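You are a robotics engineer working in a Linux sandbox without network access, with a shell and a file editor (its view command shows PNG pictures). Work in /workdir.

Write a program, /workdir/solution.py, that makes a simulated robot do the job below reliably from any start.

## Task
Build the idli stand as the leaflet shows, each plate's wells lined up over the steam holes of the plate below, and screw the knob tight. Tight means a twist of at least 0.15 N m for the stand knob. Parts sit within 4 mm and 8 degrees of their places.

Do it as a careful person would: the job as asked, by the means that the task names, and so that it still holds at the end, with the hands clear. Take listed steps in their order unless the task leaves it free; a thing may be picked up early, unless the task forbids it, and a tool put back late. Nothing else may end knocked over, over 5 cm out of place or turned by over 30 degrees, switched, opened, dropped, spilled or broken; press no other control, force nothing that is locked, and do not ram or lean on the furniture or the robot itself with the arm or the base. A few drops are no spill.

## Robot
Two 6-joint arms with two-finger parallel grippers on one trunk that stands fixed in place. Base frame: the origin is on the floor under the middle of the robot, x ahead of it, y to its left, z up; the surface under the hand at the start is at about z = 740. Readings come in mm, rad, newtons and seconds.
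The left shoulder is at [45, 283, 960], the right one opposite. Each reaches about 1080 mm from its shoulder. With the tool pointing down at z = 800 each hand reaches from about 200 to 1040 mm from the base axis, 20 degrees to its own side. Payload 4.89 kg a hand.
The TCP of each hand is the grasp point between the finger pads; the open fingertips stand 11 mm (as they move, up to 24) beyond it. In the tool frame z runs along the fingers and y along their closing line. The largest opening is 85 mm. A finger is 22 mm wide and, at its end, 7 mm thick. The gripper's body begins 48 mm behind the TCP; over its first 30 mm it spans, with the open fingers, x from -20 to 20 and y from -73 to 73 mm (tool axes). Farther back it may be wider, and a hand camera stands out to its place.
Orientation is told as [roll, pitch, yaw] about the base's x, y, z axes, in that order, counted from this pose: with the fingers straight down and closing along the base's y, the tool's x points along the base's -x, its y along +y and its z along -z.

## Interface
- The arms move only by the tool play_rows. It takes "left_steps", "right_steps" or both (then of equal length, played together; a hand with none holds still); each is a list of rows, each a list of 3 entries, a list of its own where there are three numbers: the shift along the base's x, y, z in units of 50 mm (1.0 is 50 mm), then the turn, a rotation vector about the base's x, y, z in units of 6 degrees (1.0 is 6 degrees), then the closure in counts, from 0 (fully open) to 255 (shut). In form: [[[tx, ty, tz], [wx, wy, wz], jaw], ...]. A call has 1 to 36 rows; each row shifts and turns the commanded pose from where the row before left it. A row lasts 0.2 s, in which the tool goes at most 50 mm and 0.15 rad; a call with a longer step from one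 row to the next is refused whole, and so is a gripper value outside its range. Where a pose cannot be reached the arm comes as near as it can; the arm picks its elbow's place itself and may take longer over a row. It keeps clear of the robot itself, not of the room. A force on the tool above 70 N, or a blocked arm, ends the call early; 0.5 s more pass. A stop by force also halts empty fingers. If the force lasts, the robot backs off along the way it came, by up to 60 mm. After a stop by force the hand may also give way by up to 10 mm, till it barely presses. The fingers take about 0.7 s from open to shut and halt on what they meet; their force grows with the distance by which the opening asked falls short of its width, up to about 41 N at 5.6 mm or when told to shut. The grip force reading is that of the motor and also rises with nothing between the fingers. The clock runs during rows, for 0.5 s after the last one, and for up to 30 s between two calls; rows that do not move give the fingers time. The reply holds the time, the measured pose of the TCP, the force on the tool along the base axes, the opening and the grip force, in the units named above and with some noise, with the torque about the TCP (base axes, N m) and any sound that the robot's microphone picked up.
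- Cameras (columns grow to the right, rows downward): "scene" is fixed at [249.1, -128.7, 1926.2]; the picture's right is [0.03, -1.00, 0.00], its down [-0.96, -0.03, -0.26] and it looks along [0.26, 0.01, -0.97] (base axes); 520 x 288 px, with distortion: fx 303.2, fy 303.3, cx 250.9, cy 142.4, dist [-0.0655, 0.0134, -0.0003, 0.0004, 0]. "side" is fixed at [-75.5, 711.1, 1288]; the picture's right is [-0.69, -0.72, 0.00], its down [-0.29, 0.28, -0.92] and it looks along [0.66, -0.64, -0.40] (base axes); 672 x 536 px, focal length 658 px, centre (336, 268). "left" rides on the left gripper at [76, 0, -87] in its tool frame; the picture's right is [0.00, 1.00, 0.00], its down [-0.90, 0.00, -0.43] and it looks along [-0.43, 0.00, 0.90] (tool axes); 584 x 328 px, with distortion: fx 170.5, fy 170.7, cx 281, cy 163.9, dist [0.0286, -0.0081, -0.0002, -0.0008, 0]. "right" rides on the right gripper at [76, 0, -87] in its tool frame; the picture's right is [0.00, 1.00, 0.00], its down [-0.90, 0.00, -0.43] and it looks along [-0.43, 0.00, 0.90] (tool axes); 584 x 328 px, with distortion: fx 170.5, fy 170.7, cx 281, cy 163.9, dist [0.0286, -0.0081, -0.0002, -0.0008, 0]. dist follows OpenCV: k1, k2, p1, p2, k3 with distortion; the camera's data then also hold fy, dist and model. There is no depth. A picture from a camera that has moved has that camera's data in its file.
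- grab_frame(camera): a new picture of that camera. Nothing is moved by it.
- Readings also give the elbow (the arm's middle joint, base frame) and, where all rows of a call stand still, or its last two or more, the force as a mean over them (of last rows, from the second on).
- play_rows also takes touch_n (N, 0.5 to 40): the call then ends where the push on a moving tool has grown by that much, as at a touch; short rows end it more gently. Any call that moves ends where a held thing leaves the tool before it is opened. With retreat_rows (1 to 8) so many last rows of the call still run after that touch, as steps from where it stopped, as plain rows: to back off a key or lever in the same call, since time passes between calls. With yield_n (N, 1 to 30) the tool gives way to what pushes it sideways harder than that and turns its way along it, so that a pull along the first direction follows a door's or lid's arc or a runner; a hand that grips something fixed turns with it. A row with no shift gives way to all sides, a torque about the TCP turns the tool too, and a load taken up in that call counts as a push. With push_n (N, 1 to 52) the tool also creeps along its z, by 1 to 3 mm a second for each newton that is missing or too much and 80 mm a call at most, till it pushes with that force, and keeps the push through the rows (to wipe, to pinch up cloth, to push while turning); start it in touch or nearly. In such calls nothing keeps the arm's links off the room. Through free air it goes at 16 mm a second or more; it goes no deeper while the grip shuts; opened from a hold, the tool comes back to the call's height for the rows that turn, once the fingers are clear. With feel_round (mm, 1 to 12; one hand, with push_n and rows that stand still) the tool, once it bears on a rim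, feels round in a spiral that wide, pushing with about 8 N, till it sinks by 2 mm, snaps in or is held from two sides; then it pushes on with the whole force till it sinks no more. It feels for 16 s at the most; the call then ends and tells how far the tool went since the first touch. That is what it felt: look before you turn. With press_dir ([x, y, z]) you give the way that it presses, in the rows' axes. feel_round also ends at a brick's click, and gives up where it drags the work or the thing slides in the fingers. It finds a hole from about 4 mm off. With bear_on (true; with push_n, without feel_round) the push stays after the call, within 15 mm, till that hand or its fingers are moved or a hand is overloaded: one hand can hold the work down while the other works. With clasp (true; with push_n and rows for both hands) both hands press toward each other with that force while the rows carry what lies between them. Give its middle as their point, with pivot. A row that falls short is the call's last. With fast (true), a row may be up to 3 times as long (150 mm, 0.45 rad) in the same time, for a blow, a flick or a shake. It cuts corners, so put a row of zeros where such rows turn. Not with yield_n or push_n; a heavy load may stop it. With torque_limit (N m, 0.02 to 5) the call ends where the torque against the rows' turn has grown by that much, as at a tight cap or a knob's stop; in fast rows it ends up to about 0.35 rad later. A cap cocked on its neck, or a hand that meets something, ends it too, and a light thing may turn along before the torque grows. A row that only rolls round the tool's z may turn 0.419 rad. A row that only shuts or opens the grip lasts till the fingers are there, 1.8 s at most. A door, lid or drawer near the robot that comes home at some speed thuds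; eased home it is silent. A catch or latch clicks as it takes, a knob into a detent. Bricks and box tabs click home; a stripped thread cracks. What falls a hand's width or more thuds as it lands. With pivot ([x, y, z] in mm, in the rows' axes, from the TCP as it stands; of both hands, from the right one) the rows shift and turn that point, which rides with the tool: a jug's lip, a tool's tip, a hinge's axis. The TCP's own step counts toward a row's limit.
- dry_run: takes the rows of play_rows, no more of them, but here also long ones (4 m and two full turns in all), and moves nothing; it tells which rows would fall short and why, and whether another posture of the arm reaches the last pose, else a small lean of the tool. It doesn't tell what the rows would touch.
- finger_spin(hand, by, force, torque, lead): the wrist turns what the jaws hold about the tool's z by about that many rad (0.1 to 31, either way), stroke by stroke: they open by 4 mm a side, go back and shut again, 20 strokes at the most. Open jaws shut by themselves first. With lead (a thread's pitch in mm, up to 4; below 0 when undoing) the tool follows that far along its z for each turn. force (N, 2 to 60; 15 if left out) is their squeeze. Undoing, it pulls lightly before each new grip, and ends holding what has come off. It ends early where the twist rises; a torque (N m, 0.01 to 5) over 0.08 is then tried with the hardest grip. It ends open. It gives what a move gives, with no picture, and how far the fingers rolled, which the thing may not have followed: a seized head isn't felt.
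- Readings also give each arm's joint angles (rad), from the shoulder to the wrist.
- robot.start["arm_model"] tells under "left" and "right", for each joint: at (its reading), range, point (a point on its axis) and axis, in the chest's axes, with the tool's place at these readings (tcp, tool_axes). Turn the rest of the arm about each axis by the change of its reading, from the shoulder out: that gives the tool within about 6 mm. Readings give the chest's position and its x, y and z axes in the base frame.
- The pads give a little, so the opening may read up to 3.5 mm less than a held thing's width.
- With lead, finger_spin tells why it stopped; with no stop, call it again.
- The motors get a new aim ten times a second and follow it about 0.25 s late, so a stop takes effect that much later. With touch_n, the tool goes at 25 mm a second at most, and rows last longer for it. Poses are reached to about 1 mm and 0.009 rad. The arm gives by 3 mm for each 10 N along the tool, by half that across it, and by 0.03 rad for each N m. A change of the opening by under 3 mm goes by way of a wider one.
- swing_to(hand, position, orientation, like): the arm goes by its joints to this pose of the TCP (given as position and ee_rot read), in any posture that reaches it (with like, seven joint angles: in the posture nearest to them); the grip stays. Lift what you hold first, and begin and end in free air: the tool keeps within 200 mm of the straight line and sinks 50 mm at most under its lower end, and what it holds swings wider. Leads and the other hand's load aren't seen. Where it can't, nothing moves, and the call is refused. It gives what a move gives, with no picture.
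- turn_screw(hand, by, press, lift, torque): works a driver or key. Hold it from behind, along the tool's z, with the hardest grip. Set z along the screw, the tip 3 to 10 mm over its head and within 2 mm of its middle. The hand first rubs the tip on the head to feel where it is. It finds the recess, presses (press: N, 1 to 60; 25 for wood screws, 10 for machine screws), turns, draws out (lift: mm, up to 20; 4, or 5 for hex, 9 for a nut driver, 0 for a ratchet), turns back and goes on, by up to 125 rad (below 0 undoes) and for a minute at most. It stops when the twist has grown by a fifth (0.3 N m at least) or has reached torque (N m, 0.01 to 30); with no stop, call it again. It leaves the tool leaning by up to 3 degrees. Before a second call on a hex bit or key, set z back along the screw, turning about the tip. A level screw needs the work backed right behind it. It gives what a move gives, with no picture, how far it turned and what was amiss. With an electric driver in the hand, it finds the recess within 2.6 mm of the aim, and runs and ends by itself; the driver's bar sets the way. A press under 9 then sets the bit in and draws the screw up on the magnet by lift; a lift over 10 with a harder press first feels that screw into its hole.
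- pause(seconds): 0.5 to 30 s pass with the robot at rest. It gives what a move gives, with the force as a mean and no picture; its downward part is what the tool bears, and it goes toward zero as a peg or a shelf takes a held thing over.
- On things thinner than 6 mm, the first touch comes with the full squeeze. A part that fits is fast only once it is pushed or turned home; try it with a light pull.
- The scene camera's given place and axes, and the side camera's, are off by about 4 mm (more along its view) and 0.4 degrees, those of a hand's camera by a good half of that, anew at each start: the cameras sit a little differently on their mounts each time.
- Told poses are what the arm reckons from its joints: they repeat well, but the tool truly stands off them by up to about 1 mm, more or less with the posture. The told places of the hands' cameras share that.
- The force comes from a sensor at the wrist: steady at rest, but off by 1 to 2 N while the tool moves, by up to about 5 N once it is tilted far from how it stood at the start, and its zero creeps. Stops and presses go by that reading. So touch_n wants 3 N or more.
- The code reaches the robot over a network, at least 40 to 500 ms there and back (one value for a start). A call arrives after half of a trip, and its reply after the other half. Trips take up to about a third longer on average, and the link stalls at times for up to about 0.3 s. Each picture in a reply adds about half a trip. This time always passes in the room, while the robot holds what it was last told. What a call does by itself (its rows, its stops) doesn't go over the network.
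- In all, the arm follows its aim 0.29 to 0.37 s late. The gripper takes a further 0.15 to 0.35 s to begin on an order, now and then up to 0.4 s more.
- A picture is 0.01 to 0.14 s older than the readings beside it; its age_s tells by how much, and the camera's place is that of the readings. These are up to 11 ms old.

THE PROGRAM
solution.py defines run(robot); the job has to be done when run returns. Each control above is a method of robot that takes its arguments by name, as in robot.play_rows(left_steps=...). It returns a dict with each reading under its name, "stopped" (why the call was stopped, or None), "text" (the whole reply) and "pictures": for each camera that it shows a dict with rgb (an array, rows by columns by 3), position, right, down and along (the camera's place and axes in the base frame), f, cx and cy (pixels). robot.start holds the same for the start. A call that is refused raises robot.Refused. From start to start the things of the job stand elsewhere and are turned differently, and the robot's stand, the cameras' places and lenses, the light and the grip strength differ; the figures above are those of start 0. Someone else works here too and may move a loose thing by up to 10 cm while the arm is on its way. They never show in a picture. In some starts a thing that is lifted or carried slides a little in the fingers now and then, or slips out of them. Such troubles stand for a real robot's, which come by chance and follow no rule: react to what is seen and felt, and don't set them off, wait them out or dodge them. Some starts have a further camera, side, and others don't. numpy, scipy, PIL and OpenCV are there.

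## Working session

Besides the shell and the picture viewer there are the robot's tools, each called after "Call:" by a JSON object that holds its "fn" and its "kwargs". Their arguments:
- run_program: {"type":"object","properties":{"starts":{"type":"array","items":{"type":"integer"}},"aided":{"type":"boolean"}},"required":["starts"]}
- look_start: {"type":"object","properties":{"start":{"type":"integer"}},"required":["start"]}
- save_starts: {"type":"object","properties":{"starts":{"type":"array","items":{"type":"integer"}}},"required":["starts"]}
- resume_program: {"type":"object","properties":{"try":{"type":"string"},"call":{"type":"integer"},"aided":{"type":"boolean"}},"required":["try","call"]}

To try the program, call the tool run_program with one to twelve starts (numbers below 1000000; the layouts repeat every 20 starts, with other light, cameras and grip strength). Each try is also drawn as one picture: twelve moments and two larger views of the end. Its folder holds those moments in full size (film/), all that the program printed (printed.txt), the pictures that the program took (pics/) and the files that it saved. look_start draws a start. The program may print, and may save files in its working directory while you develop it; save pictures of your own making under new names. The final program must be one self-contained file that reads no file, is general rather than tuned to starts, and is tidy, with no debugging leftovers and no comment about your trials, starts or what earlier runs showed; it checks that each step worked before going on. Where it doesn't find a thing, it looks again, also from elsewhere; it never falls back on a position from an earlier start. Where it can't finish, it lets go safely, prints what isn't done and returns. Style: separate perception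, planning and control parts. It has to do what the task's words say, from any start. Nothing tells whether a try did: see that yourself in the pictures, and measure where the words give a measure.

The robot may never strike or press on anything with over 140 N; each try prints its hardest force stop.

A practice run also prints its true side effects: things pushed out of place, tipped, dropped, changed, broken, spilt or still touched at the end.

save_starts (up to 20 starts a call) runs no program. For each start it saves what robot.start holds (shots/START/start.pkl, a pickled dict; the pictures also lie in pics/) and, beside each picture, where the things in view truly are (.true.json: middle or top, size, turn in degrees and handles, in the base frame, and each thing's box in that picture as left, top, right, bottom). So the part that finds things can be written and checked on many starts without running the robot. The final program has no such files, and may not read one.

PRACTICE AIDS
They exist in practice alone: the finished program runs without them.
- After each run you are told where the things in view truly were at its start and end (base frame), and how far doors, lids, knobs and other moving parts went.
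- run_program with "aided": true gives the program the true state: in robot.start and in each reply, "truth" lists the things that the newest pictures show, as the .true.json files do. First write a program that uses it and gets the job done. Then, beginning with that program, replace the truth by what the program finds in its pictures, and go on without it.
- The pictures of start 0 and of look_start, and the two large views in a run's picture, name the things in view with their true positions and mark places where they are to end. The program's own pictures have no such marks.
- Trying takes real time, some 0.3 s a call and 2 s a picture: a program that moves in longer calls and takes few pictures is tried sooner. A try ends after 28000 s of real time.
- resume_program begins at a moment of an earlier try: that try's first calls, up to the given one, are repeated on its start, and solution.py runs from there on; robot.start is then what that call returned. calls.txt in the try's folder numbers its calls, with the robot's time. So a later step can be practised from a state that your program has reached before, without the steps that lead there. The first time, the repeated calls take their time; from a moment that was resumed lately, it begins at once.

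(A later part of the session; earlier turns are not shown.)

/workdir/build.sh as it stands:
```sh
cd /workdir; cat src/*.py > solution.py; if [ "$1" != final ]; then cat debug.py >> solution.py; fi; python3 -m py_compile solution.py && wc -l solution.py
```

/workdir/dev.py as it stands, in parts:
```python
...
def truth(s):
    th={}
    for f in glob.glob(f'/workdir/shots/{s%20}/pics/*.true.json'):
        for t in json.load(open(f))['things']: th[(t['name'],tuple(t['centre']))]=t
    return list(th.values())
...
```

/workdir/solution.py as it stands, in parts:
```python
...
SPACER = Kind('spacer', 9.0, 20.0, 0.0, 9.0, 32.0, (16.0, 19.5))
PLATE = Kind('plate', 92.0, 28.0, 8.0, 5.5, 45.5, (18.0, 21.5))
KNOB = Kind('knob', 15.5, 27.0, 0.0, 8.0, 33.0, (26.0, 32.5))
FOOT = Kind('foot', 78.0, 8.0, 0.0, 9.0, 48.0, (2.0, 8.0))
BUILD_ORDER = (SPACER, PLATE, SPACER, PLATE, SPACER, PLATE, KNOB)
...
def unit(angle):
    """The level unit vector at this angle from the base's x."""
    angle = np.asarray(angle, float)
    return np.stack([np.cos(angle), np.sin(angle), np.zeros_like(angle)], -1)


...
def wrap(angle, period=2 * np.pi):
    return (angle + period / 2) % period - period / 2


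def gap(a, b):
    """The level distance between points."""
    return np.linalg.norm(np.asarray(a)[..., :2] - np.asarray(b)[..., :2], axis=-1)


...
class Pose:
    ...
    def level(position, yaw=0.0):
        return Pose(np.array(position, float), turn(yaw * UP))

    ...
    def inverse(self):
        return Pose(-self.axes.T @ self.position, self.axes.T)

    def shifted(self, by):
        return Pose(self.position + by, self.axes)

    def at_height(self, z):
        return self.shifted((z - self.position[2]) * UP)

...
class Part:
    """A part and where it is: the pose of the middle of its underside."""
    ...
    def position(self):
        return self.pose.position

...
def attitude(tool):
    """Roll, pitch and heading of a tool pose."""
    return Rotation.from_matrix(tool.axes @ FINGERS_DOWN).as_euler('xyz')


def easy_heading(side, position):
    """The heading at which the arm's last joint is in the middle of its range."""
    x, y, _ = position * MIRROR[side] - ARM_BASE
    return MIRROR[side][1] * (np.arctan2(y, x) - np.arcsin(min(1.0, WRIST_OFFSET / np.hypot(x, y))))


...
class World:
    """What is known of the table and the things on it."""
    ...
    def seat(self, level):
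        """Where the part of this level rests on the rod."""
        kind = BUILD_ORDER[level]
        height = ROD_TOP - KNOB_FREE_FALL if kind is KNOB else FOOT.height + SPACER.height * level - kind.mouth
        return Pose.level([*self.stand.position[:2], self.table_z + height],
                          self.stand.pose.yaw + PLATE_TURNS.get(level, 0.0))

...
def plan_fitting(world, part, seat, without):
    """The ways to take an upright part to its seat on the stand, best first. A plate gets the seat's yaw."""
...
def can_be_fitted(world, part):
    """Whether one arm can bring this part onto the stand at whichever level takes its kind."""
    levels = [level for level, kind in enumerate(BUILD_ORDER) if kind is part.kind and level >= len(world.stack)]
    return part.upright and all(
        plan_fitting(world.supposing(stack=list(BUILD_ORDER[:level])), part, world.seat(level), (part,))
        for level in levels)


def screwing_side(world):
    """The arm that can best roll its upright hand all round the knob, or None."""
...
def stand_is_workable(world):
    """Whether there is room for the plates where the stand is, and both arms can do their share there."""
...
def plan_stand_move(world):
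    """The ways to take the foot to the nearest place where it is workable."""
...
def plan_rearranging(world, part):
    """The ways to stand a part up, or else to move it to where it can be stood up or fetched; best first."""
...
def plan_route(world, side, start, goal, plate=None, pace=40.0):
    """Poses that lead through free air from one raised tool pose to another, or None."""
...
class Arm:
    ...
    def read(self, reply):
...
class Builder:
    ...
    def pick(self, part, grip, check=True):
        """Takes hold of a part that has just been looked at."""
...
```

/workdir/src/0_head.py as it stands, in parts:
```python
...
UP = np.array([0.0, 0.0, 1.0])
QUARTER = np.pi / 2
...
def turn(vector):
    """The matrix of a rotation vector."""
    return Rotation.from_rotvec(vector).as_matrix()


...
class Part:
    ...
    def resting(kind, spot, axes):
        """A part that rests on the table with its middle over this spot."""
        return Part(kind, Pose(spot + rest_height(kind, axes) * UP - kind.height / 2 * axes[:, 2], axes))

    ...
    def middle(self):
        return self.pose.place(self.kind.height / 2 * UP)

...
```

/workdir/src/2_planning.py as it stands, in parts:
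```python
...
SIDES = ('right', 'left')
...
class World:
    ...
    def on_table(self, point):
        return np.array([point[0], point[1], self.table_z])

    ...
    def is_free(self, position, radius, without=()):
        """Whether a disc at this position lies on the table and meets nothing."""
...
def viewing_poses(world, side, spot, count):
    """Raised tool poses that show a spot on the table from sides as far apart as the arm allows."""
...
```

```bash
cd /workdir && sed -n 301,615p src/4_job.py; cat debug.py
```

```text
        arm.set_jaw(min(arm.jaw, ready_jaw(KNOB if arm.opening > 24 else SPACER)))
        self.load = None
        arm.move(arm.aim.shifted(-20 * arm.aim.axes[:, 2]), pace=20)
        self.rise()

    def set_down(self, tool):
        """Takes the load to where the tool has this pose, feels for the table and lets go."""
        arm, load = self.arm, self.load
        kind = load.part.kind
        if kind is FOOT:
            arm.move(arm.aim.shifted(10 * UP), tool.shifted(10 * UP), pace=10)
        else:
            self.travel(self.raised(tool))
            arm.move(tool.shifted(30 * UP), pace=30)
        arm.lower(tool.position[2] - 6, pace=4)
        part = load.part
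        part.pose = tool @ load.hold
        if part.pose.tilt < 0.3 or kind is SPACER and part.pose.tilt > 2.8:
            part.pose = Pose.level(self.world.on_table(part.middle), part.pose.yaw)
        if kind is not FOOT:
            self.world.loose.append(part)
        self.let_go()

    def relocate(self, part, plans):
        if not plans:
            raise Setback(f'the {part.kind.name} lies where no hand can take it')
        plan = self.choose(plans, part.kind)
        usual = part.upright and part.kind in (PLATE, FOOT)
        self.pick(part, self.locate(part, plan.pick) if usual else plan.pick, check=usual)
        self.set_down(plan.put)

    def make_room(self):
        """Moves the foot if the arms can't work at it, and parts that the stand would later get in the way of."""
        world = self.world
        if not stand_is_workable(world):
            print('moving the foot to where both arms can work at it')
            self.relocate(world.stand, plan_stand_move(world))
        for part in list(world.loose):
            plans = part.upright and not can_be_fitted(world, part) and plan_rearranging(world, part)
            if plans:
                print(f'moving a {part.kind.name} to where it can be fetched')
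                if part.kind is not PLATE:
                    self.inspect(part)
                self.relocate(part, plan_rearranging(world, part))

    # ---- Building ------------------------------------------------------------------------------------

    def fit_next(self):
        """Brings the next part of the leaflet's order onto the rod, or into a state from which it can be."""
        world = self.world
        level = len(world.stack)
        kind, seat = BUILD_ORDER[level], world.seat(level)
        parts = sorted((part for part in world.loose if part.kind is kind), key=lambda part: gap(part.middle, seat.position))
        part = next((part for part in parts if part.upright and plan_fitting(world, part, seat, (part,))), parts[0])
        if kind is not PLATE and self.setbacks:
            self.inspect(part)
        plans = part.upright and plan_fitting(world, part, seat, (part,))
        if not plans:
            print(f'moving a {kind.name} to where it can be fetched' if part.upright else f'righting a {kind.name}')
            return self.relocate(part, plan_rearranging(world, part))
        plan = self.choose(plans, kind)
        if kind is PLATE:
            if self.stand_seen_by != plan.side:
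                self.look_at_stand(self.raised(plan.put))
            self.locate(part, plan.pick)
            plans = plan_fitting(world, part, world.seat(level), (part,))
            plan = self.choose([other for other in plans if other.side == plan.side], kind)
        self.pick(part, self.locate(part, plan.pick))
        over = self.raised(plan.put)
        self.travel(beside(world, plan.side, over, self.arm.aim, self.load.hold) if kind is PLATE else over)
        self.check_before_threading()
        self.thread(plan.put)

    def check_before_threading(self):
        """Looks where the stand is, and whether a plate still sits in the fingers as it did."""
        world, load = self.world, self.load
        picture = self.arm.look()
        if load.part.kind is not PLATE:
            return self.find_stand(picture)
        hold = self.held_plate(picture)
        slide = hold and load.hold.inverse() @ hold
        if not hold or np.linalg.norm(slide.place(HUB) - HUB) > 3 or slide.tilt > 0.06:
            raise Setback('the plate has slid in the fingers')
        if np.linalg.norm(slide.place(HUB) - HUB) > 1.8 or abs(slide.yaw) > 0.03:
            load.hold = hold
        picture.hide((picture.tool @ hold).place(ring(PLATE.radius + 2, RIM_TOP)))
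        level = world.top_plate_level()
        kind, expected = (FOOT, world.stand.pose) if level is None else (PLATE, world.seat(level))
        pose, fitting, seen = measure_outline(picture, kind, expected, (5, 3, 2))
        if seen > 0.1 and (fitting < 0.3 or gap(pose.position, expected.position) > 7):
            self.stand_seen_by = None
            raise Setback('the stand is not where it was')

    def seated_tool(self, near):
        """The tool pose, close to this one, at which the load sits on its seat."""
        seat, hold = self.world.seat(len(self.world.stack)), self.load.hold
        yaw = (near @ hold).yaw
        if self.load.part.kind is PLATE:
            yaw += wrap(seat.yaw - yaw, QUARTER)
        return Pose.level(seat.position, yaw) @ hold.inverse()

    def thread(self, near):
        """Lowers the load over the rod until it rests on its seat, and lets go."""
        world, arm, kind = self.world, self.arm, self.load.part.kind
        tool = self.seated_tool(near)
        seat_z = tool.position[2]
        entry_z = seat_z + world.table_z + ROD_TOP - world.seat(len(world.stack)).position[2] - kind.mouth
        inside_z = entry_z - (5.5 if kind is KNOB else 10)
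        arm.move(self.raised(tool), tool.at_height(entry_z + 12), pace=25)
        arm.trim()
        arm.lower(max(entry_z - 14, seat_z - 5), touch=3, pace=2.5)
        if inside_z < arm.height < entry_z + 10:
            arm.feel_for_hole()
        if arm.height > inside_z:
            raise Setback(f'the {kind.name} did not find the rod')
        if arm.height > seat_z + 1.5 and not arm.lower(seat_z - 8, touch=4, pace=5):
            raise Setback(f'the {kind.name} met no seat')
        if arm.height > seat_z + 15:
            raise Setback(f'the {kind.name} stuck on the rod')
        self.left_on_rod = 'seated'
        self.let_go()

    def check_seat(self):
        """Makes sure that the part which left the hand at the rod sits on its seat."""
        world = self.world
        level = len(world.stack)
        kind, before = BUILD_ORDER[level], world.stand.position
        if kind is PLATE:
            there = self.check_plate()
        else:
            self.look_at_stand(self.arm.aim if self.left_on_rod == 'seated' else None)
            there = self.left_on_rod == 'seated' and gap(before, world.stand.position) < 6 or self.feel_seat(kind)
        self.left_on_rod = None
        if there:
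            world.stack.append(kind)
            print(f'{kind.name} fitted, part {level + 1} of {len(BUILD_ORDER)}')

    def feel_seat(self, kind):
        """Whether the fingers find a part of this kind on the next seat."""
        world = self.world
        seat = world.seat(len(world.stack))
        options = grip_options(world, self.arm.side, kind, seat.position, (world.stand,))
        if not options:
            return False
        grip = grip_pose(kind, seat.position, options[0][1])
        self.approach(kind, grip)
        there = self.grasp(kind, grip)
        self.let_go()
        return there

    def check_plate(self):
        """Whether a plate sits on the next seat. If it is askew, it is turned until its wells line up."""
        world, side = self.world, self.arm.side
        for attempt in range(4):
            seat = world.seat(len(world.stack))
            views = [self.arm.aim] + viewing_poses(world, side, world.stand.position, 2)
            pose = next(filter(None, (plate_on_seat(self.look_from(tool), seat) for tool in views)), None)
            if pose is None:
                return False
            world.stand.pose = Pose.level(world.on_table(pose.position), world.stand.pose.yaw)
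            self.stand_seen_by = side
            askew = wrap(pose.yaw - seat.yaw, QUARTER)
            self.dbg = np.degrees(askew)
            if abs(askew) < MOST_ASKEW * (1 + attempt / 2):
                world.stand.pose = world.stand.pose.nudged([0, 0, 0, 0, 0, askew])
                return True
            print(f'turning the plate, which is {np.degrees(askew):.0f} degrees off')
            self.turn_plate(Part(PLATE, Pose.level([*pose.position[:2], seat.position[2]], pose.yaw)), -askew)
        raise Setback('the plate will not line up')

    def turn_plate(self, plate, angle):
        """Lifts a plate just off its seat, turns it and sets it down again."""
        world, arm = self.world, self.arm
        options = [(cost + grip_cost(world, arm.side, PLATE, plate.position, heading + angle, (world.stand,)), heading)
                   for cost, heading in grip_options(world, arm.side, PLATE, plate.position, (world.stand,))]
        cost, heading = min(options, default=(np.inf, 0))
        if not np.isfinite(cost):
            raise Setback('the plate cannot be turned')
        self.pick(plate, grip_pose(PLATE, plate.position, heading), check=False)
        tool = self.seated_tool(grip_pose(PLATE, plate.position, heading + angle))
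        axis = arm.aim.inverse() @ Pose.level(plate.position)
        lifted = arm.aim.shifted(4 * UP)
        turned = wrap(attitude(tool)[2] - attitude(lifted)[2])
        arm.move(*[Pose.level(plate.position + 4 * UP, step) @ axis.inverse() for step in np.linspace(0, turned, 7)])
        arm.lower(tool.position[2] - 6, pace=2.5)
        self.let_go()

    # ---- Screwing the knob down ----------------------------------------------------------------------

    def tighten(self):
        """Screws the knob down stroke by stroke, pressing on it so that the stand can't turn along."""
        world = self.world
        side = screwing_side(world)
        if side is None:
            raise Unfinished('the knob is out of reach')
        self.use(side)
        arm = self.arm
        arm.jaw = JAW_READY
        self.look_at_stand()
        tool = tool_pose(world.stand.position + KNOB_GRIP_HEIGHT * UP, easy_heading(side, world.stand.position), 0)
        self.travel(self.raised(tool))
        if arm.lower(tool.position[2], touch=4, pace=5):
            raise Setback('the fingers met the knob')
        arm.roll(STROKE - arm.roll_position(), 0.41)
        turned, seated = 0.0, False
        while turned < 70:
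            self.grip_knob()
            start = arm.roll_position()
            if seated and self.draw_tight():
                self.tight = True
                arm.set_jaw(JAW_READY)
                return self.rise()
            seated = self.turn_knob(briskly=turned < 26)
            turned += start - arm.roll_position()
            arm.set_jaw(JAW_READY)
            arm.aim = arm.tool
            arm.move(tool_pose([*arm.tool.position[:2], tool.position[2]], attitude(arm.tool)[2], 0))
            arm.roll((STROKE + 0.05 - arm.roll_position()) // KNOB_LOBE * KNOB_LOBE, 0.41)
        raise Unfinished('the knob turns without getting tight')

    def grip_knob(self):
        """Shuts the fingers on the knob so that each pad bears on two lobes; on a single one it would slip."""
        arm = self.arm
        for last in (False, False, True):
            arm.set_jaw(JAW_SHUT)
            if arm.opening < KNOB.radius:
                self.world.stack.pop()
            if not arm.holds(KNOB):
                raise Setback(f'the fingers closed to {arm.opening} mm, which is no knob')
            if arm.opening < KNOB_ACROSS_FLATS + 0.8 or last:
                return
            arm.set_jaw(JAW_READY)
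            arm.roll(-KNOB_LOBE / 2.5, 0.41)

    def turn_knob(self, briskly):
        """Turns the knob as far as the wrist goes; tells whether a rising twist ended that early."""
        arm = self.arm
        pace, push = (0.25, 8) if briskly else (0.08, 20)
        while arm.roll_position() > 0.3 - STROKE:
            if not arm.roll(max(-STROKE - arm.roll_position(), -35.9 * pace), pace, push_n=push, torque_limit=0.18):
                return True
        return False

    def draw_tight(self):
        """Turns the seated knob on in small steps; tells whether it then holds the twist."""
        arm = self.arm
        free, twists = arm.free_twist, []
        for _ in range(25):
            twists.append(arm.press(25, roll=-0.06) - free)
            twist = np.median(twists[-3:])
            if len(twists) >= 3 and twist > TIGHT_AIM:
                break
        print(f'twist on the knob: {twist:.2f} N m')
        return twist > TIGHT_ENOUGH

    # ---- The whole -----------------------------------------------------------------------------------

    def recover(self):
        """Leaves the hand empty and raised after a setback."""
        world, arm, load = self.world, self.arm, self.load
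        at_stand = load and gap((arm.tool @ load.hold).position, world.stand.position) < 60
        if load and arm.opening > load.part.kind.widths[0] - 4 and not self.left_on_rod:
            kind = load.part.kind
            spot = next(world.free_spots(load.part.middle, kind.radius + 10, (load.part,)))
            axes = load.part.pose.axes
            return self.set_down(Part.resting(kind, spot, axes).pose @ load.hold.inverse())
        if at_stand and load.part.kind is BUILD_ORDER[len(world.stack)]:
            self.left_on_rod = 'maybe'
        self.let_go()

    def step(self):
        world = self.world
        if self.left_on_rod:
            self.check_seat()
        elif world.stand is None or any(world.missing(kind) for kind in BUILD_ORDER):
            self.survey()
        elif self.uncalibrated:
            self.calibrate(self.uncalibrated.pop())
        elif len(world.stack) == len(BUILD_ORDER):
            self.tighten()
        else:
            if not world.stack:
                self.make_room()
            self.fit_next()

    def build(self):
        upset = False
        while not self.tight:
            try:
                if upset:
                    self.recover()
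                upset = False
                self.step()
            except Setback as setback:
                print(f'setback: {setback}')
                self.setbacks, upset = self.setbacks + 1, True
                if self.setbacks > MOST_SETBACKS:
                    raise Unfinished('too many setbacks') from setback

    def withdraw(self):
        """Puts down what the hand may hold and takes the arm out of the way."""
        for action in (self.recover, self.let_go, self.rest) if self.load else (self.let_go, self.rest):
            with suppress(Setback):
                action()


def run(robot):
    builder = Builder(robot)
    try:
        builder.build()
        print('the stand is built and its knob is tight')
    except Unfinished as reason:
        todo = [kind.name for kind in BUILD_ORDER[len(builder.world.stack):]]
        print(f"not done ({reason}): {'fitting ' + ', '.join(todo) + ' and ' if todo else ''}tightening the knob")
    builder.withdraw()


# ---------------- practice-only logging ----------------
import pickle, time, traceback
np.set_printoptions(suppress=True, precision=1, linewidth=200)
_LOG = open('log.txt', 'w'); _S = {'clock': 0, 'depth': 0, 'truth': None, 'n': 0, 'pics': [], 'stack': [], 'b': None}
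def _log(*a):
    print(f"{_S['n']:3d} {_S['clock']:6.1f} " + ' ' * _S['depth'], *a, file=_LOG); _LOG.flush()
def _fmt(v):
    if isinstance(v, Part):
        if v.upright: return f'{v.kind.name}{v.position}y{np.degrees(v.pose.yaw):.1f}'
        return f'{v.kind.name}{v.middle}T{np.degrees(v.pose.tilt):.0f}a{np.degrees(axis_heading(v) or 0):.0f}'
    if isinstance(v, Pose): return f'{v.position}h{np.degrees(attitude(v)[2]):.0f}l{-np.degrees(attitude(v)[1]):.0f}'
    if isinstance(v, Kind): return v.name
    if isinstance(v, (float, np.floating)): return f'{v:.2f}'
    if isinstance(v, (list, Picture)): return '..'
    return str(v)
def _near(kind, pos):
    if not _S['truth']: return ''
    c = [t for t in _S['truth'] if kind.name in t['name']]
    if not c: return ''
    t = min(c, key=lambda t: np.linalg.norm(np.array(t['centre']) - pos))
    return f" TRUE {t['centre']} y{t['yaw']} t{t['tilt']}"
class _Robot:
    def __init__(s, r): s._r = r; s.start = r.start; s.Refused = r.Refused
    def __getattr__(s, name):
        f = getattr(s._r, name)
        def call(**k):
            rep = f(**k); _S['n'] += 1
            _S['clock'] = rep.get('clock', _S['clock'])
            if rep.get('truth'): _S['truth'] = rep['truth']
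            if name == 'play_rows':
                d = 'left' if 'left_steps' in k else 'right'
                opt = {a: b for a, b in k.items() if 'steps' not in a}
                extra = {a[:60]: str(v)[:90] for a, v in rep.items() if not a.startswith(('left_', 'right_', 'chest', 'right joints', 'left joints', 'stopped')) and a not in ('text', 'truth', 'pictures', 'clock')}
                if opt or rep['stopped'] or extra or len(k[d + '_steps']) == 1:
                    _log('.', d[0], len(k[d + '_steps']), opt or '', rep[d + '_position'], 'F', rep[d + '_force'], 'Mz', rep[d + '_moment'][2], 'o', rep[d + '_opening'], 'q6', rep[d + '_joint angles'][-1], str(rep['stopped'] or '')[:70], extra or '')
            if name == 'dry_run' and 'every row is in reach' not in rep: _log('dry', rep['text'][:300])
            return rep
        return call
def _wrap(name):
    f = getattr(Builder, name)
    def g(self, *a, **k):
        _S['b'] = self
        _log(name, self.arm.side[0], *[_fmt(v) for v in a]); _S['depth'] += 1; _S['stack'].append(name)
        try: r = f(self, *a, **k)
        except Setback as e:
            if not hasattr(e, 'told'): _log('!!', e); e.told = 1
            raise
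        except Unfinished:
            _log('  truth', [(t['name'][-6:], t['centre'], t['tilt']) for t in _S['truth'] or []]); raise
        finally: _S['depth'] -= 1; _S['stack'].pop()
        w = self.world
        if name == 'survey': _log('  =', w.bounds, w.leaflet and (w.leaflet.position, round(np.degrees(w.leaflet.yaw))), _fmt(w.stand), *[_fmt(p) for p in w.loose])
        if name == 'calibrate': _log('  = table', round(w.table_z, 2), 'mount', self.arm.mount[:3], np.degrees(self.arm.mount[3:]) * 10)
        if name in ('locate', 'inspect'): _log('  =', _fmt(a[0]), _near(a[0].kind, a[0].position), getattr(self, 'dbg', ''))
        if name == 'find_stand': _log('  =', _fmt(w.stand), _near(FOOT, w.stand.position))
        if name in ('pick', 'check_before_threading') and self.load:
            p = self.arm.tool @ self.load.hold
            _log('  = hold', self.load.hold.position, 'at', p.position, f'y{np.degrees(p.yaw):.1f} t{np.degrees(p.tilt):.1f}', _near(self.load.part.kind, p.position), getattr(self, 'dbg', ''))
        if name in ('check_plate', 'feel_seat'): _log('  =', r, getattr(self, 'dbg', ''), _fmt(w.stand), _near(PLATE, w.seat(len(w.stack)).position + 12 * UP))
        self.dbg = ''
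        return r
    setattr(Builder, name, g)
for _n in 'survey calibrate locate inspect find_stand look_at_stand pick set_down relocate fit_next check_before_threading thread check_seat check_plate feel_seat turn_plate tighten recover let_go find_fallen_plate'.split():
    if hasattr(Builder, _n): _wrap(_n)
_look = Arm.look
def _look2(self):
    p = _look(self); b = _S['b']
    _S['pics'].append(dict(n=_S['n'], tag='/'.join(_S['stack']), side=self.side, tool=(self.tool.position, self.tool.axes), opening=self.opening, mount=self.mount, truth=_S['truth'], table=b.world.table_z,
                           level=len(b.world.stack), load=b.load and (b.load.part.kind.name, b.load.hold.position, b.load.hold.axes), stand=b.world.stand and (b.world.stand.position, b.world.stand.pose.yaw),
                           loose=[(q.kind.name, q.pose.position, q.pose.axes) for q in b.world.loose], leaflet=b.world.leaflet and (b.world.leaflet.position, b.world.leaflet.yaw), bounds=b.world.bounds,
                           data={k: v for k, v in p.data.items() if k != 'rgb'}, png=cv2.imencode('.png', p.data['rgb'])[1]))
    _log('pic', len(_S['pics']) - 1)
    return p
Arm.look = _look2
_run = run
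def run(robot):
    t = time.time()
    try: _run(_Robot(robot))
    except Exception:
        print(traceback.format_exc()[-900:]); raise
    finally:
        pickle.dump(_S['pics'], open('looks.pkl', 'wb')); print('real s', int(time.time() - t), 'clock', _S['clock'])
```

```bash
cd /workdir && cat dev.py; cat t4.py; ls runs; nproc
```

```text
import json,glob,pickle,sys,time
import numpy as np, cv2
np.set_printoptions(suppress=True,precision=2,linewidth=200)
exec(''.join(open(f).read() for f in sorted(glob.glob('/workdir/src/*.py'))))
_a=np.radians(25.36)
CAM=Pose(np.array([76,0,-87.]),np.column_stack([[0,1,0],[-np.cos(_a),0,-np.sin(_a)],[-np.sin(_a),0,np.cos(_a)]]))
def pic(path,opening=42,mount=np.zeros(6)):
    c=json.load(open(path.replace('.png','.json'))); c['rgb']=cv2.imread(path)[:,:,::-1].copy()
    told=Pose(np.array(c['position']),np.column_stack([c['right'],c['down'],c['along']]))
    return Picture(c,told@CAM.inverse(),opening,np.array(mount,float))
def truth(s):
    th={}
    for f in glob.glob(f'/workdir/shots/{s%20}/pics/*.true.json'):
        for t in json.load(open(f))['things']: th[(t['name'],tuple(t['centre']))]=t
    return list(th.values())
def tile(ims,out,cols):
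    H=max(i.shape[0] for i in ims); W=max(i.shape[1] for i in ims)
    ims=[cv2.copyMakeBorder(np.ascontiguousarray(i),0,H-i.shape[0],0,W-i.shape[1],0) for i in ims]
    while len(ims)%cols: ims.append(np.zeros_like(ims[0]))
    cv2.imwrite(out,np.vstack([np.hstack(ims[i:i+cols]) for i in range(0,len(ims),cols)]))
def looks(run):
    f=glob.glob(f'/workdir/runs/{run}*/looks.pkl')[0]; out=[]
    for d in pickle.load(open(f,'rb')):
        data=dict(d['data']); data['rgb']=cv2.imdecode(d['png'],1)
        p=Picture(data,Pose(*d['tool']),d['opening'],d['mount']); p.d=d; out.append(p)
    return out
def show(ps,out='pics/a.png',cols=3,crop=None,scale=1,labels=None):
    ims=[]
    for i,p in enumerate(ps):
        im=getattr(p,'im',None)
        if im is None: im=p.data['rgb'][:,:,::-1].copy()
        if crop: im=im[crop[1]:crop[3],crop[0]:crop[2]]
        im=cv2.resize(im,None,fx=scale,fy=scale,interpolation=cv2.INTER_CUBIC)
        cv2.putText(im,labels[i] if labels else f"{p.d['n']} {p.d['side'][0]} {p.d['tag'][-26:]}",(4,14),0,0.45,(0,255,255)); ims.append(im)
    tile(ims,out,cols)
from dev import *
K={'four-well plate':PLATE,'spacer':SPACER,'stand knob':KNOB}
def world(s):
    T=truth(s); w=World()
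    for t in T:
        p=Pose.level([*t['centre'][:2],740],np.radians(t['yaw']))
        if t['name'] in K: w.loose.append(Part(K[t['name']],p))
        elif 'foot' in t['name']: w.stand=Part(FOOT,p)
        else: w.leaflet=Pose.level(p.position-96*unit(np.radians(t['yaw']+90)),np.radians(t['yaw']+90))
    if w.leaflet is None:
        x=max(p.position[0] for p in w.loose if p.position[1]<-130 and p.kind is not PLATE)+45
        x=max(x,max(p.position[0]+125 for p in w.loose if p.position[1]<-50 and p.kind is PLATE))
        w.leaflet=Pose.level([x,-380,740])
    return w
if __name__=='__main__':
  for s in range(20):
    t=time.time(); w=world(s); out=''
    if not stand_is_workable(w):
        pl,plans=plan_stand_move(w); out+=f'MOVE FOOT {pl and pl.position-w.stand.position} {plans[:1] and plans[0].side} '; w.stand.pose=pl
    for p in list(w.loose):
        if not can_be_fitted(w,p):
            pl,plans=plan_staging(w,p); out+=f'STAGE {p.kind.name} {p.position[:2]}->{pl and pl.position[:2]} '
            if pl: p.pose=pl
    t1=time.time()-t
    for lv,k in enumerate(BUILD_ORDER):
        p=min((p for p in w.loose if p.kind is k),key=lambda p:gap(p.position,w.stand.position))
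        pl=plan_transfers(w,p,w.seat(lv),True)
        if not pl: out+=' NONE'; break
        a=pl[0]; w.loose.remove(p)
        g=grip_pose(k,p.position,a.pick_heading); h=g.inverse()@p.pose
        r=plan_route(w,a.side,g.at_height(940),grip_pose(k,w.stand.position,a.put_heading).at_height(940),h if k is PLATE else None)
        w.stack.append(k)
        out+=f' {a.side[0]}{a.cost:.1f}({np.degrees(wrap(a.pick_heading-easy_heading(a.side,p.position))):.0f},{np.degrees(wrap(a.put_heading-easy_heading(a.side,w.stand.position))):.0f}){r and len(r)}'
    print(s,out,screwing_side(w),f'{t1:.1f} {time.time()-t:.1f}')
002_start1
003_start0
004_start0
005_start0
006_start0
007_start0
008_start0
009_start0
010_start0
011_start0
012_start20
012_start22
013_start21
013_start23
013_start24
013_start25
013_start26
013_start27
013_start28
013_start29
013_start30
013_start31
013_start32
013_start33
014_start30
015_start30
2
```

```bash
cd /workdir && cat > t4.py <<'EOF'
from dev import *
K={'four-well plate':PLATE,'spacer':SPACER,'stand knob':KNOB}
def world(s):
    T=truth(s); w=World()
    for t in T:
        p=Pose.level([*t['centre'][:2],740],np.radians(t['yaw']))
        if t['name'] in K: w.loose.append(Part(K[t['name']],p))
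        elif 'foot' in t['name']: w.stand=Part(FOOT,p)
        else: w.leaflet=Pose.level(p.position-96*unit(np.radians(t['yaw']+90)),np.radians(t['yaw']+90))
    if w.leaflet is None:
        x=max(p.position[0] for p in w.loose if p.position[1]<-130 and p.kind is not PLATE)+45
        x=max(x,max(p.position[0]+125 for p in w.loose if p.position[1]<-50 and p.kind is PLATE))
        w.leaflet=Pose.level([x,-380,740])
    return w
if __name__=='__main__':
  for s in range(20):
    t=time.time(); w=world(s); out=''
    if not stand_is_workable(w):
        plans=plan_stand_move(w); d=plans[0].put.position-plans[0].pick.position; out+=f'MOVE FOOT {d} {plans[0].side} '; w.stand.pose=w.stand.pose.shifted(d)
    for p in list(w.loose):
        if not can_be_fitted(w,p):
            plans=plan_rearranging(w,p); new=plans and plans[0].put@(plans[0].pick.inverse()@p.pose); out+=f'STAGE {p.kind.name} {p.position[:2]}->{new and new.position[:2]} '
            if new: p.pose=new
    t1=time.time()-t
    for lv,k in enumerate(BUILD_ORDER):
        p=min((p for p in w.loose if p.kind is k),key=lambda p:gap(p.position,w.stand.position))
        pl=plan_fitting(w,p,w.seat(lv),(p,))
        if not pl: out+=' NONE'; break
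        a=pl[0]; w.loose.remove(p)
        h=a.pick.inverse()@p.pose
        r=plan_route(w,a.side,a.pick.at_height(940),a.put.at_height(940),h if k is PLATE else None)
        w.stack.append(k)
        out+=f' {a.side[0]}{a.cost:.1f}({np.degrees(wrap(attitude(a.pick)[2]-easy_heading(a.side,p.position))):.0f},{np.degrees(wrap(attitude(a.put)[2]-easy_heading(a.side,w.stand.position))):.0f}){r and len(r)}'
    print(s,out,screwing_side(w),f'{t1:.1f} {time.time()-t:.1f}')
EOF
python3 t4.py
cat > undef.py <<'EOF'
import ast,builtins,sys,symtable
src=open('solution.py').read()
t=symtable.symtable(src,'s','exec'); top={s.get_name() for s in t.get_symbols() if s.is_assigned() or s.is_imported() or s.is_namespace()}
used=set()
def walk(t):
    for s in t.get_symbols():
        if s.is_referenced() and (s.is_global() or t.get_type()=='module'):
            used.add(s.get_name())
            if s.get_name() not in top and not hasattr(builtins,s.get_name()): print('undefined',s.get_name(),'in',t.get_name())
    for c in t.get_children(): walk(c)
walk(t); print('unused',sorted(top-used))
tree=ast.parse(src); defs={n.name for n in ast.walk(tree) if isinstance(n,ast.FunctionDef)}; attrs={n.attr for n in ast.walk(tree) if isinstance(n,ast.Attribute)}; names={n.id for n in ast.walk(tree) if isinstance(n,ast.Name)}
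print('unused defs',sorted(d for d in defs if d not in attrs|names and not d.startswith('__')))
stores={n.attr for n in ast.walk(tree) if isinstance(n,ast.Attribute) and isinstance(n.ctx,ast.Store)}
fields={n.target.id for n in ast.walk(tree) if isinstance(n,ast.AnnAssign)}
for n in ast.walk(tree):
    if isinstance(n,ast.Attribute) and isinstance(n.value,ast.Name) and n.value.id in('self','arm','world','load','part','picture') and n.attr not in defs|stores|fields: print('attr?',n.value.id,n.attr,n.lineno)
print('long',[i+1 for i,l in enumerate(src.split('\n')) if len(l)>120][:30])
EOF
sh build.sh final; python3 undef.py
```

```text
0  r2.8(-60,-45)6 r1.9(0,-55)7 r2.0(-15,-45)10 l1.5(0,-0)10 r2.4(-45,-45)11 l1.6(-15,26)17 l1.6(0,0)11 right 3.2 4.0
1  r2.1(0,0)16 l1.3(15,2)9 r1.7(0,0)18 l1.3(0,4)10 r1.8(0,0)19 l1.7(0,-11)13 r1.8(-15,0)13 left 2.3 2.9
2  r1.4(-30,0)6 l1.2(-15,10)6 r1.8(45,0)10 r1.2(-15,8)7 r1.3(30,0)12 l1.1(-15,15)13 r1.1(0,0)10 right 2.6 3.3
3  l1.7(-15,0)5 r1.4(0,-1)8 r1.4(0,-15)13 l1.3(15,-11)9 r1.3(0,-15)15 l1.4(30,-14)12 r1.4(0,0)13 right 3.1 3.9
4  r1.6(0,0)9 r1.2(15,-4)7 r1.7(-45,0)10 l1.3(15,-21)7 r1.2(0,0)10 l1.2(0,5)13 r1.1(0,0)11 right 2.8 3.4
5 MOVE FOOT [-30. -15.   0.] left  l1.8(0,0)12 l1.1(-15,7)7 l1.6(0,0)15 l1.2(15,-9)9 r2.2(-30,0)15 r1.9(0,3)17 l1.1(0,0)5 left 2.2 2.8
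6 STAGE knob [ 844. -202.]->[794.  -2.]  r1.4(-30,0)10 r1.3(15,-15)6 r1.8(-45,0)11 r1.3(15,-30)9 r1.1(0,0)12 l1.6(0,-11)9 l1.5(-15,0)5 right 2.9 3.5
7  l1.8(0,0)5 l1.5(15,-18)7 r1.8(15,0)8 r1.5(15,-27)7 r1.9(-45,0)12 l1.3(0,-13)14 r1.2(0,0)7 right 2.9 3.7
8  r2.0(-60,0)12 l1.2(-15,2)6 r1.5(30,0)10 r1.3(-30,13)9 l1.7(0,0)10 l1.2(15,-2)13 r1.7(30,0)5 right 2.9 3.7
9  l2.4(-60,0)10 l1.7(0,29)8 l2.0(15,0)8 r1.4(-15,-12)9 r2.1(-60,-15)12 l1.3(0,-11)11 r1.4(15,-15)15 right 3.0 3.7
10  l1.4(0,0)5 l1.5(15,17)6 r1.7(-30,0)11 r1.4(0,3)6 r1.3(0,0)12 l1.2(0,-3)13 l2.3(-90,0)11 left 3.3 4.1
11  r1.7(45,-15)10 r1.7(-15,6)6 r2.7(-60,-15)12 l2.1(0,26)7 r4.0(-120,-15)22 l1.3(-15,19)7 r1.7(15,-15)13 right 3.0 3.7
12  r1.4(-15,0)5 r1.5(0,-5)7 l1.6(-15,0)7 l1.2(0,14)7 r1.4(15,0)14 l1.4(0,19)12 l1.8(0,0)10 left 3.2 4.0
13  r1.4(-15,0)6 l1.3(-15,16)7 r1.7(-15,0)8 r1.5(-30,-7)7 r1.4(-15,0)13 l1.3(15,-22)14 r1.2(0,0)12 right 3.0 3.7
14  r2.2(60,0)11 r1.3(-15,4)7 r1.3(0,0)12 l1.2(15,-5)8 r1.2(0,0)13 l1.1(0,-7)15 r1.3(0,0)10 right 3.0 3.8
15  r1.7(-30,0)6 r1.4(0,-15)8 r1.2(0,0)6 l1.3(0,13)11 r1.3(-30,0)12 r2.2(-60,-39)12 r1.2(0,0)7 right 3.0 3.7
16  r1.3(-15,0)5 r1.5(0,9)9 r1.6(-45,0)9 r1.7(-45,-2)9 r1.1(0,0)10 l1.2(0,12)10 r1.3(45,0)5 right 2.5 3.2
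17  r1.5(0,-15)6 r2.2(-60,1)12 r1.6(0,-15)9 r1.7(-15,3)8 r1.8(-30,-15)12 l1.4(0,-8)8 r1.9(30,-15)6 right 3.0 3.7
18  r1.3(0,0)9 l1.4(15,-17)7 r1.3(15,0)12 r1.8(-45,9)11 r1.3(0,0)14 l1.4(-15,30)11 r1.3(0,0)9 left 3.1 4.0
19  l1.5(0,0)8 r1.5(0,-12)5 r1.3(0,0)11 l1.1(0,-1)7 r1.2(0,0)11 l1.2(30,-14)12 r1.6(60,0)6 left 2.9 3.7
1736 solution.py
unused ['run']
unused defs []
attr? self FINER 528
attr? self FINER 528
attr? self FINER 530
long [970, 1284, 1474]
```

```bash
cd /workdir && cat > t13.py <<'EOF'
from t4 import *
rng=np.random.default_rng(1)
def desc(p): return f'{p.kind.name[:2]}{p.middle[:2].round()}T{np.degrees(p.pose.tilt):.0f}'
for i in range(24):
    s=i%20; w=world(s)
    kind=(SPACER,KNOB,KNOB)[i%3]; tilt=(QUARTER,QUARTER,np.pi)[i%3]
    level=6 if kind is KNOB else 2
    for k in BUILD_ORDER[:level+1]:
        w.loose.remove(next(p for p in w.loose if p.kind is k))
    w.stack=list(BUILD_ORDER[:level])
    while True:
        spot=np.array([rng.uniform(330,900),rng.uniform(-500,400),740])
        if w.is_free(spot,25): break
    p=Part.resting(kind,spot,turn(rng.uniform(0,6.28)*UP)@turn([0,tilt,0])); w.loose.append(p)
    out=f'{s} stand{w.stand.position[:2].round()} '+desc(p); t=time.time()
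    out+=f' views {[len(viewing_poses(w,sd,spot,3)) for sd in SIDES]}'
    for step in range(5):
        if p.upright and plan_fitting(w,p,w.seat(level),(p,)): out+=' OK'; break
        plans=plan_rearranging(w,p)
        if not plans: out+=' NONE'; break
        a=plans[0]; p.pose=a.put@(a.pick.inverse()@p.pose)
        if p.pose.tilt<0.3 or kind is SPACER and p.pose.tilt>2.8: p.pose=Pose.level(w.on_table(p.middle))
        out+=f' |{a.side[0]}{a.cost:.1f} l{-np.degrees(attitude(a.pick)[1]):.0f}>{-np.degrees(attitude(a.put)[1]):.0f} r{np.degrees(attitude(a.put)[0]):.0f} '+desc(p)
    print(out,f'{time.time()-t:.1f}s',flush=True)
EOF
timeout 570 python3 t13.py
```

```text
0 stand[ 421. -176.] sp[622. 355.]T90 views [0, 3] |l1.9 l38>-52 r-0 sp[572. 355.]T0 OK 0.4s
1 stand[610. 304.] kn[563.  -5.]T90 views [3, 3] |l1.4 l-52>38 r0 kn[563.  -5.]T0 OK 0.5s
2 stand[753. -10.] kn[518. 210.]T180 views [3, 3] |l1.5 l-60>30 r0 kn[518. 210.]T90 |l1.7 l-60>30 r0 kn[518. 210.]T0 OK 0.8s
3 stand[467. -17.] sp[480. 175.]T90 views [3, 3] |l2.1 l30>-60 r0 sp[480. 175.]T0 OK 1.2s
4 stand[713. -79.] kn[607. 383.]T90 views [0, 3] |l1.4 l-60>30 r0 kn[607. 383.]T0 OK 0.2s
5 stand[926. 159.] kn[743. -13.]T180 views [3, 3] |r2.0 l38>-52 r0 kn[743. -13.]T90 |l2.6 l38>-52 r0 kn[743. -13.]T0 OK 0.6s
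6 stand[ 725. -171.] sp[422. 373.]T90 views [0, 3] |l2.2 l-52>38 r0 sp[422. 373.]T0 OK 0.3s
7 stand[ 576. -145.] kn[396.  61.]T90 views [3, 3] |r1.9 l38>-52 r-0 kn[396.  61.]T0 OK 0.5s
8 stand[649. -62.] kn[679. 326.]T180 views [3, 3] |l1.4 l38>-52 r0 kn[679. 326.]T90 |l1.4 l38>-52 r-0 kn[679. 326.]T0 OK 1.2s
9 stand[460. -39.] sp[631. -87.]T90 views [3, 3] |l4.5 l30>-60 r0 sp[631. -87.]T0 OK 0.7s
10 stand[578.  42.] kn[696. 267.]T90 views [3, 3] |l1.6 l38>-52 r-0 kn[696. 267.]T0 OK 0.4s
11 stand[498. -68.] kn[478. 256.]T180 views [3, 3] |l1.7 l-60>30 r0 kn[478. 256.]T90 |l1.9 l-60>30 r0 kn[478. 256.]T0 OK 0.8s
12 stand[548.  13.] sp[621. 178.]T90 views [3, 3] |l1.9 l-52>38 r0 sp[621. 178.]T0 OK 0.6s
13 stand[576. -55.] kn[797. 115.]T90 views [3, 3] |r3.9 l38>-52 r-0 kn[797. 115.]T0 OK 0.5s
14 stand[530.  -3.] kn[439. 222.]T180 views [3, 3] |l1.9 l-60>30 r0 kn[439. 222.]T90 |l2.1 l-60>30 r0 kn[439. 222.]T0 OK 0.8s
15 stand[ 642. -125.] sp[376. 270.]T90 views [3, 3] |l2.5 l-52>38 r-0 sp[376. 270.]T0 OK 1.0s
16 stand[701. -67.] kn[830. -75.]T90 views [3, 3] NONE 0.1s
17 stand[ 515. -146.] kn[334.  81.]T180 views [3, 3] |r1.9 l-52>38 r0 kn[334.  81.]T90 |r2.1 l-60>30 r-0 kn[334.  81.]T0 OK 0.8s
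18 stand[489.  60.] sp[ 806. -246.]T90 views [3, 3] |r3.0 l38>-52 r-0 sp[ 756. -296.]T0 OK 0.6s
19 stand[627.  28.] kn[694. 225.]T90 views [3, 3] |l11.1 l-0>-0 r0 kn[694. 225.]T90 |l1.6 l-52>38 r0 kn[694. 225.]T0 OK 0.5s
0 stand[ 421. -176.] kn[ 840. -120.]T180 views [3, 3] |l2.8 l30>-60 r0 kn[790. -20.]T90 |r2.7 l38>-52 r0 kn[790. -20.]T0 OK 0.9s
1 stand[610. 304.] sp[344. 106.]T90 views [3, 3] |l2.4 l-60>30 r0 sp[344. 106.]T0 OK 1.0s
2 stand[753. -10.] kn[801. 297.]T90 views [2, 3] |l2.2 l38>-52 r0 kn[801. 297.]T0 OK 0.2s
3 stand[467. -17.] kn[470. 192.]T180 views [3, 3] |l1.8 l-60>30 r0 kn[470. 192.]T90 |l1.8 l-60>30 r0 kn[470. 192.]T0 OK 0.9s
```

```bash
cd /workdir && sh build.sh
```

```text
1820 solution.py
```

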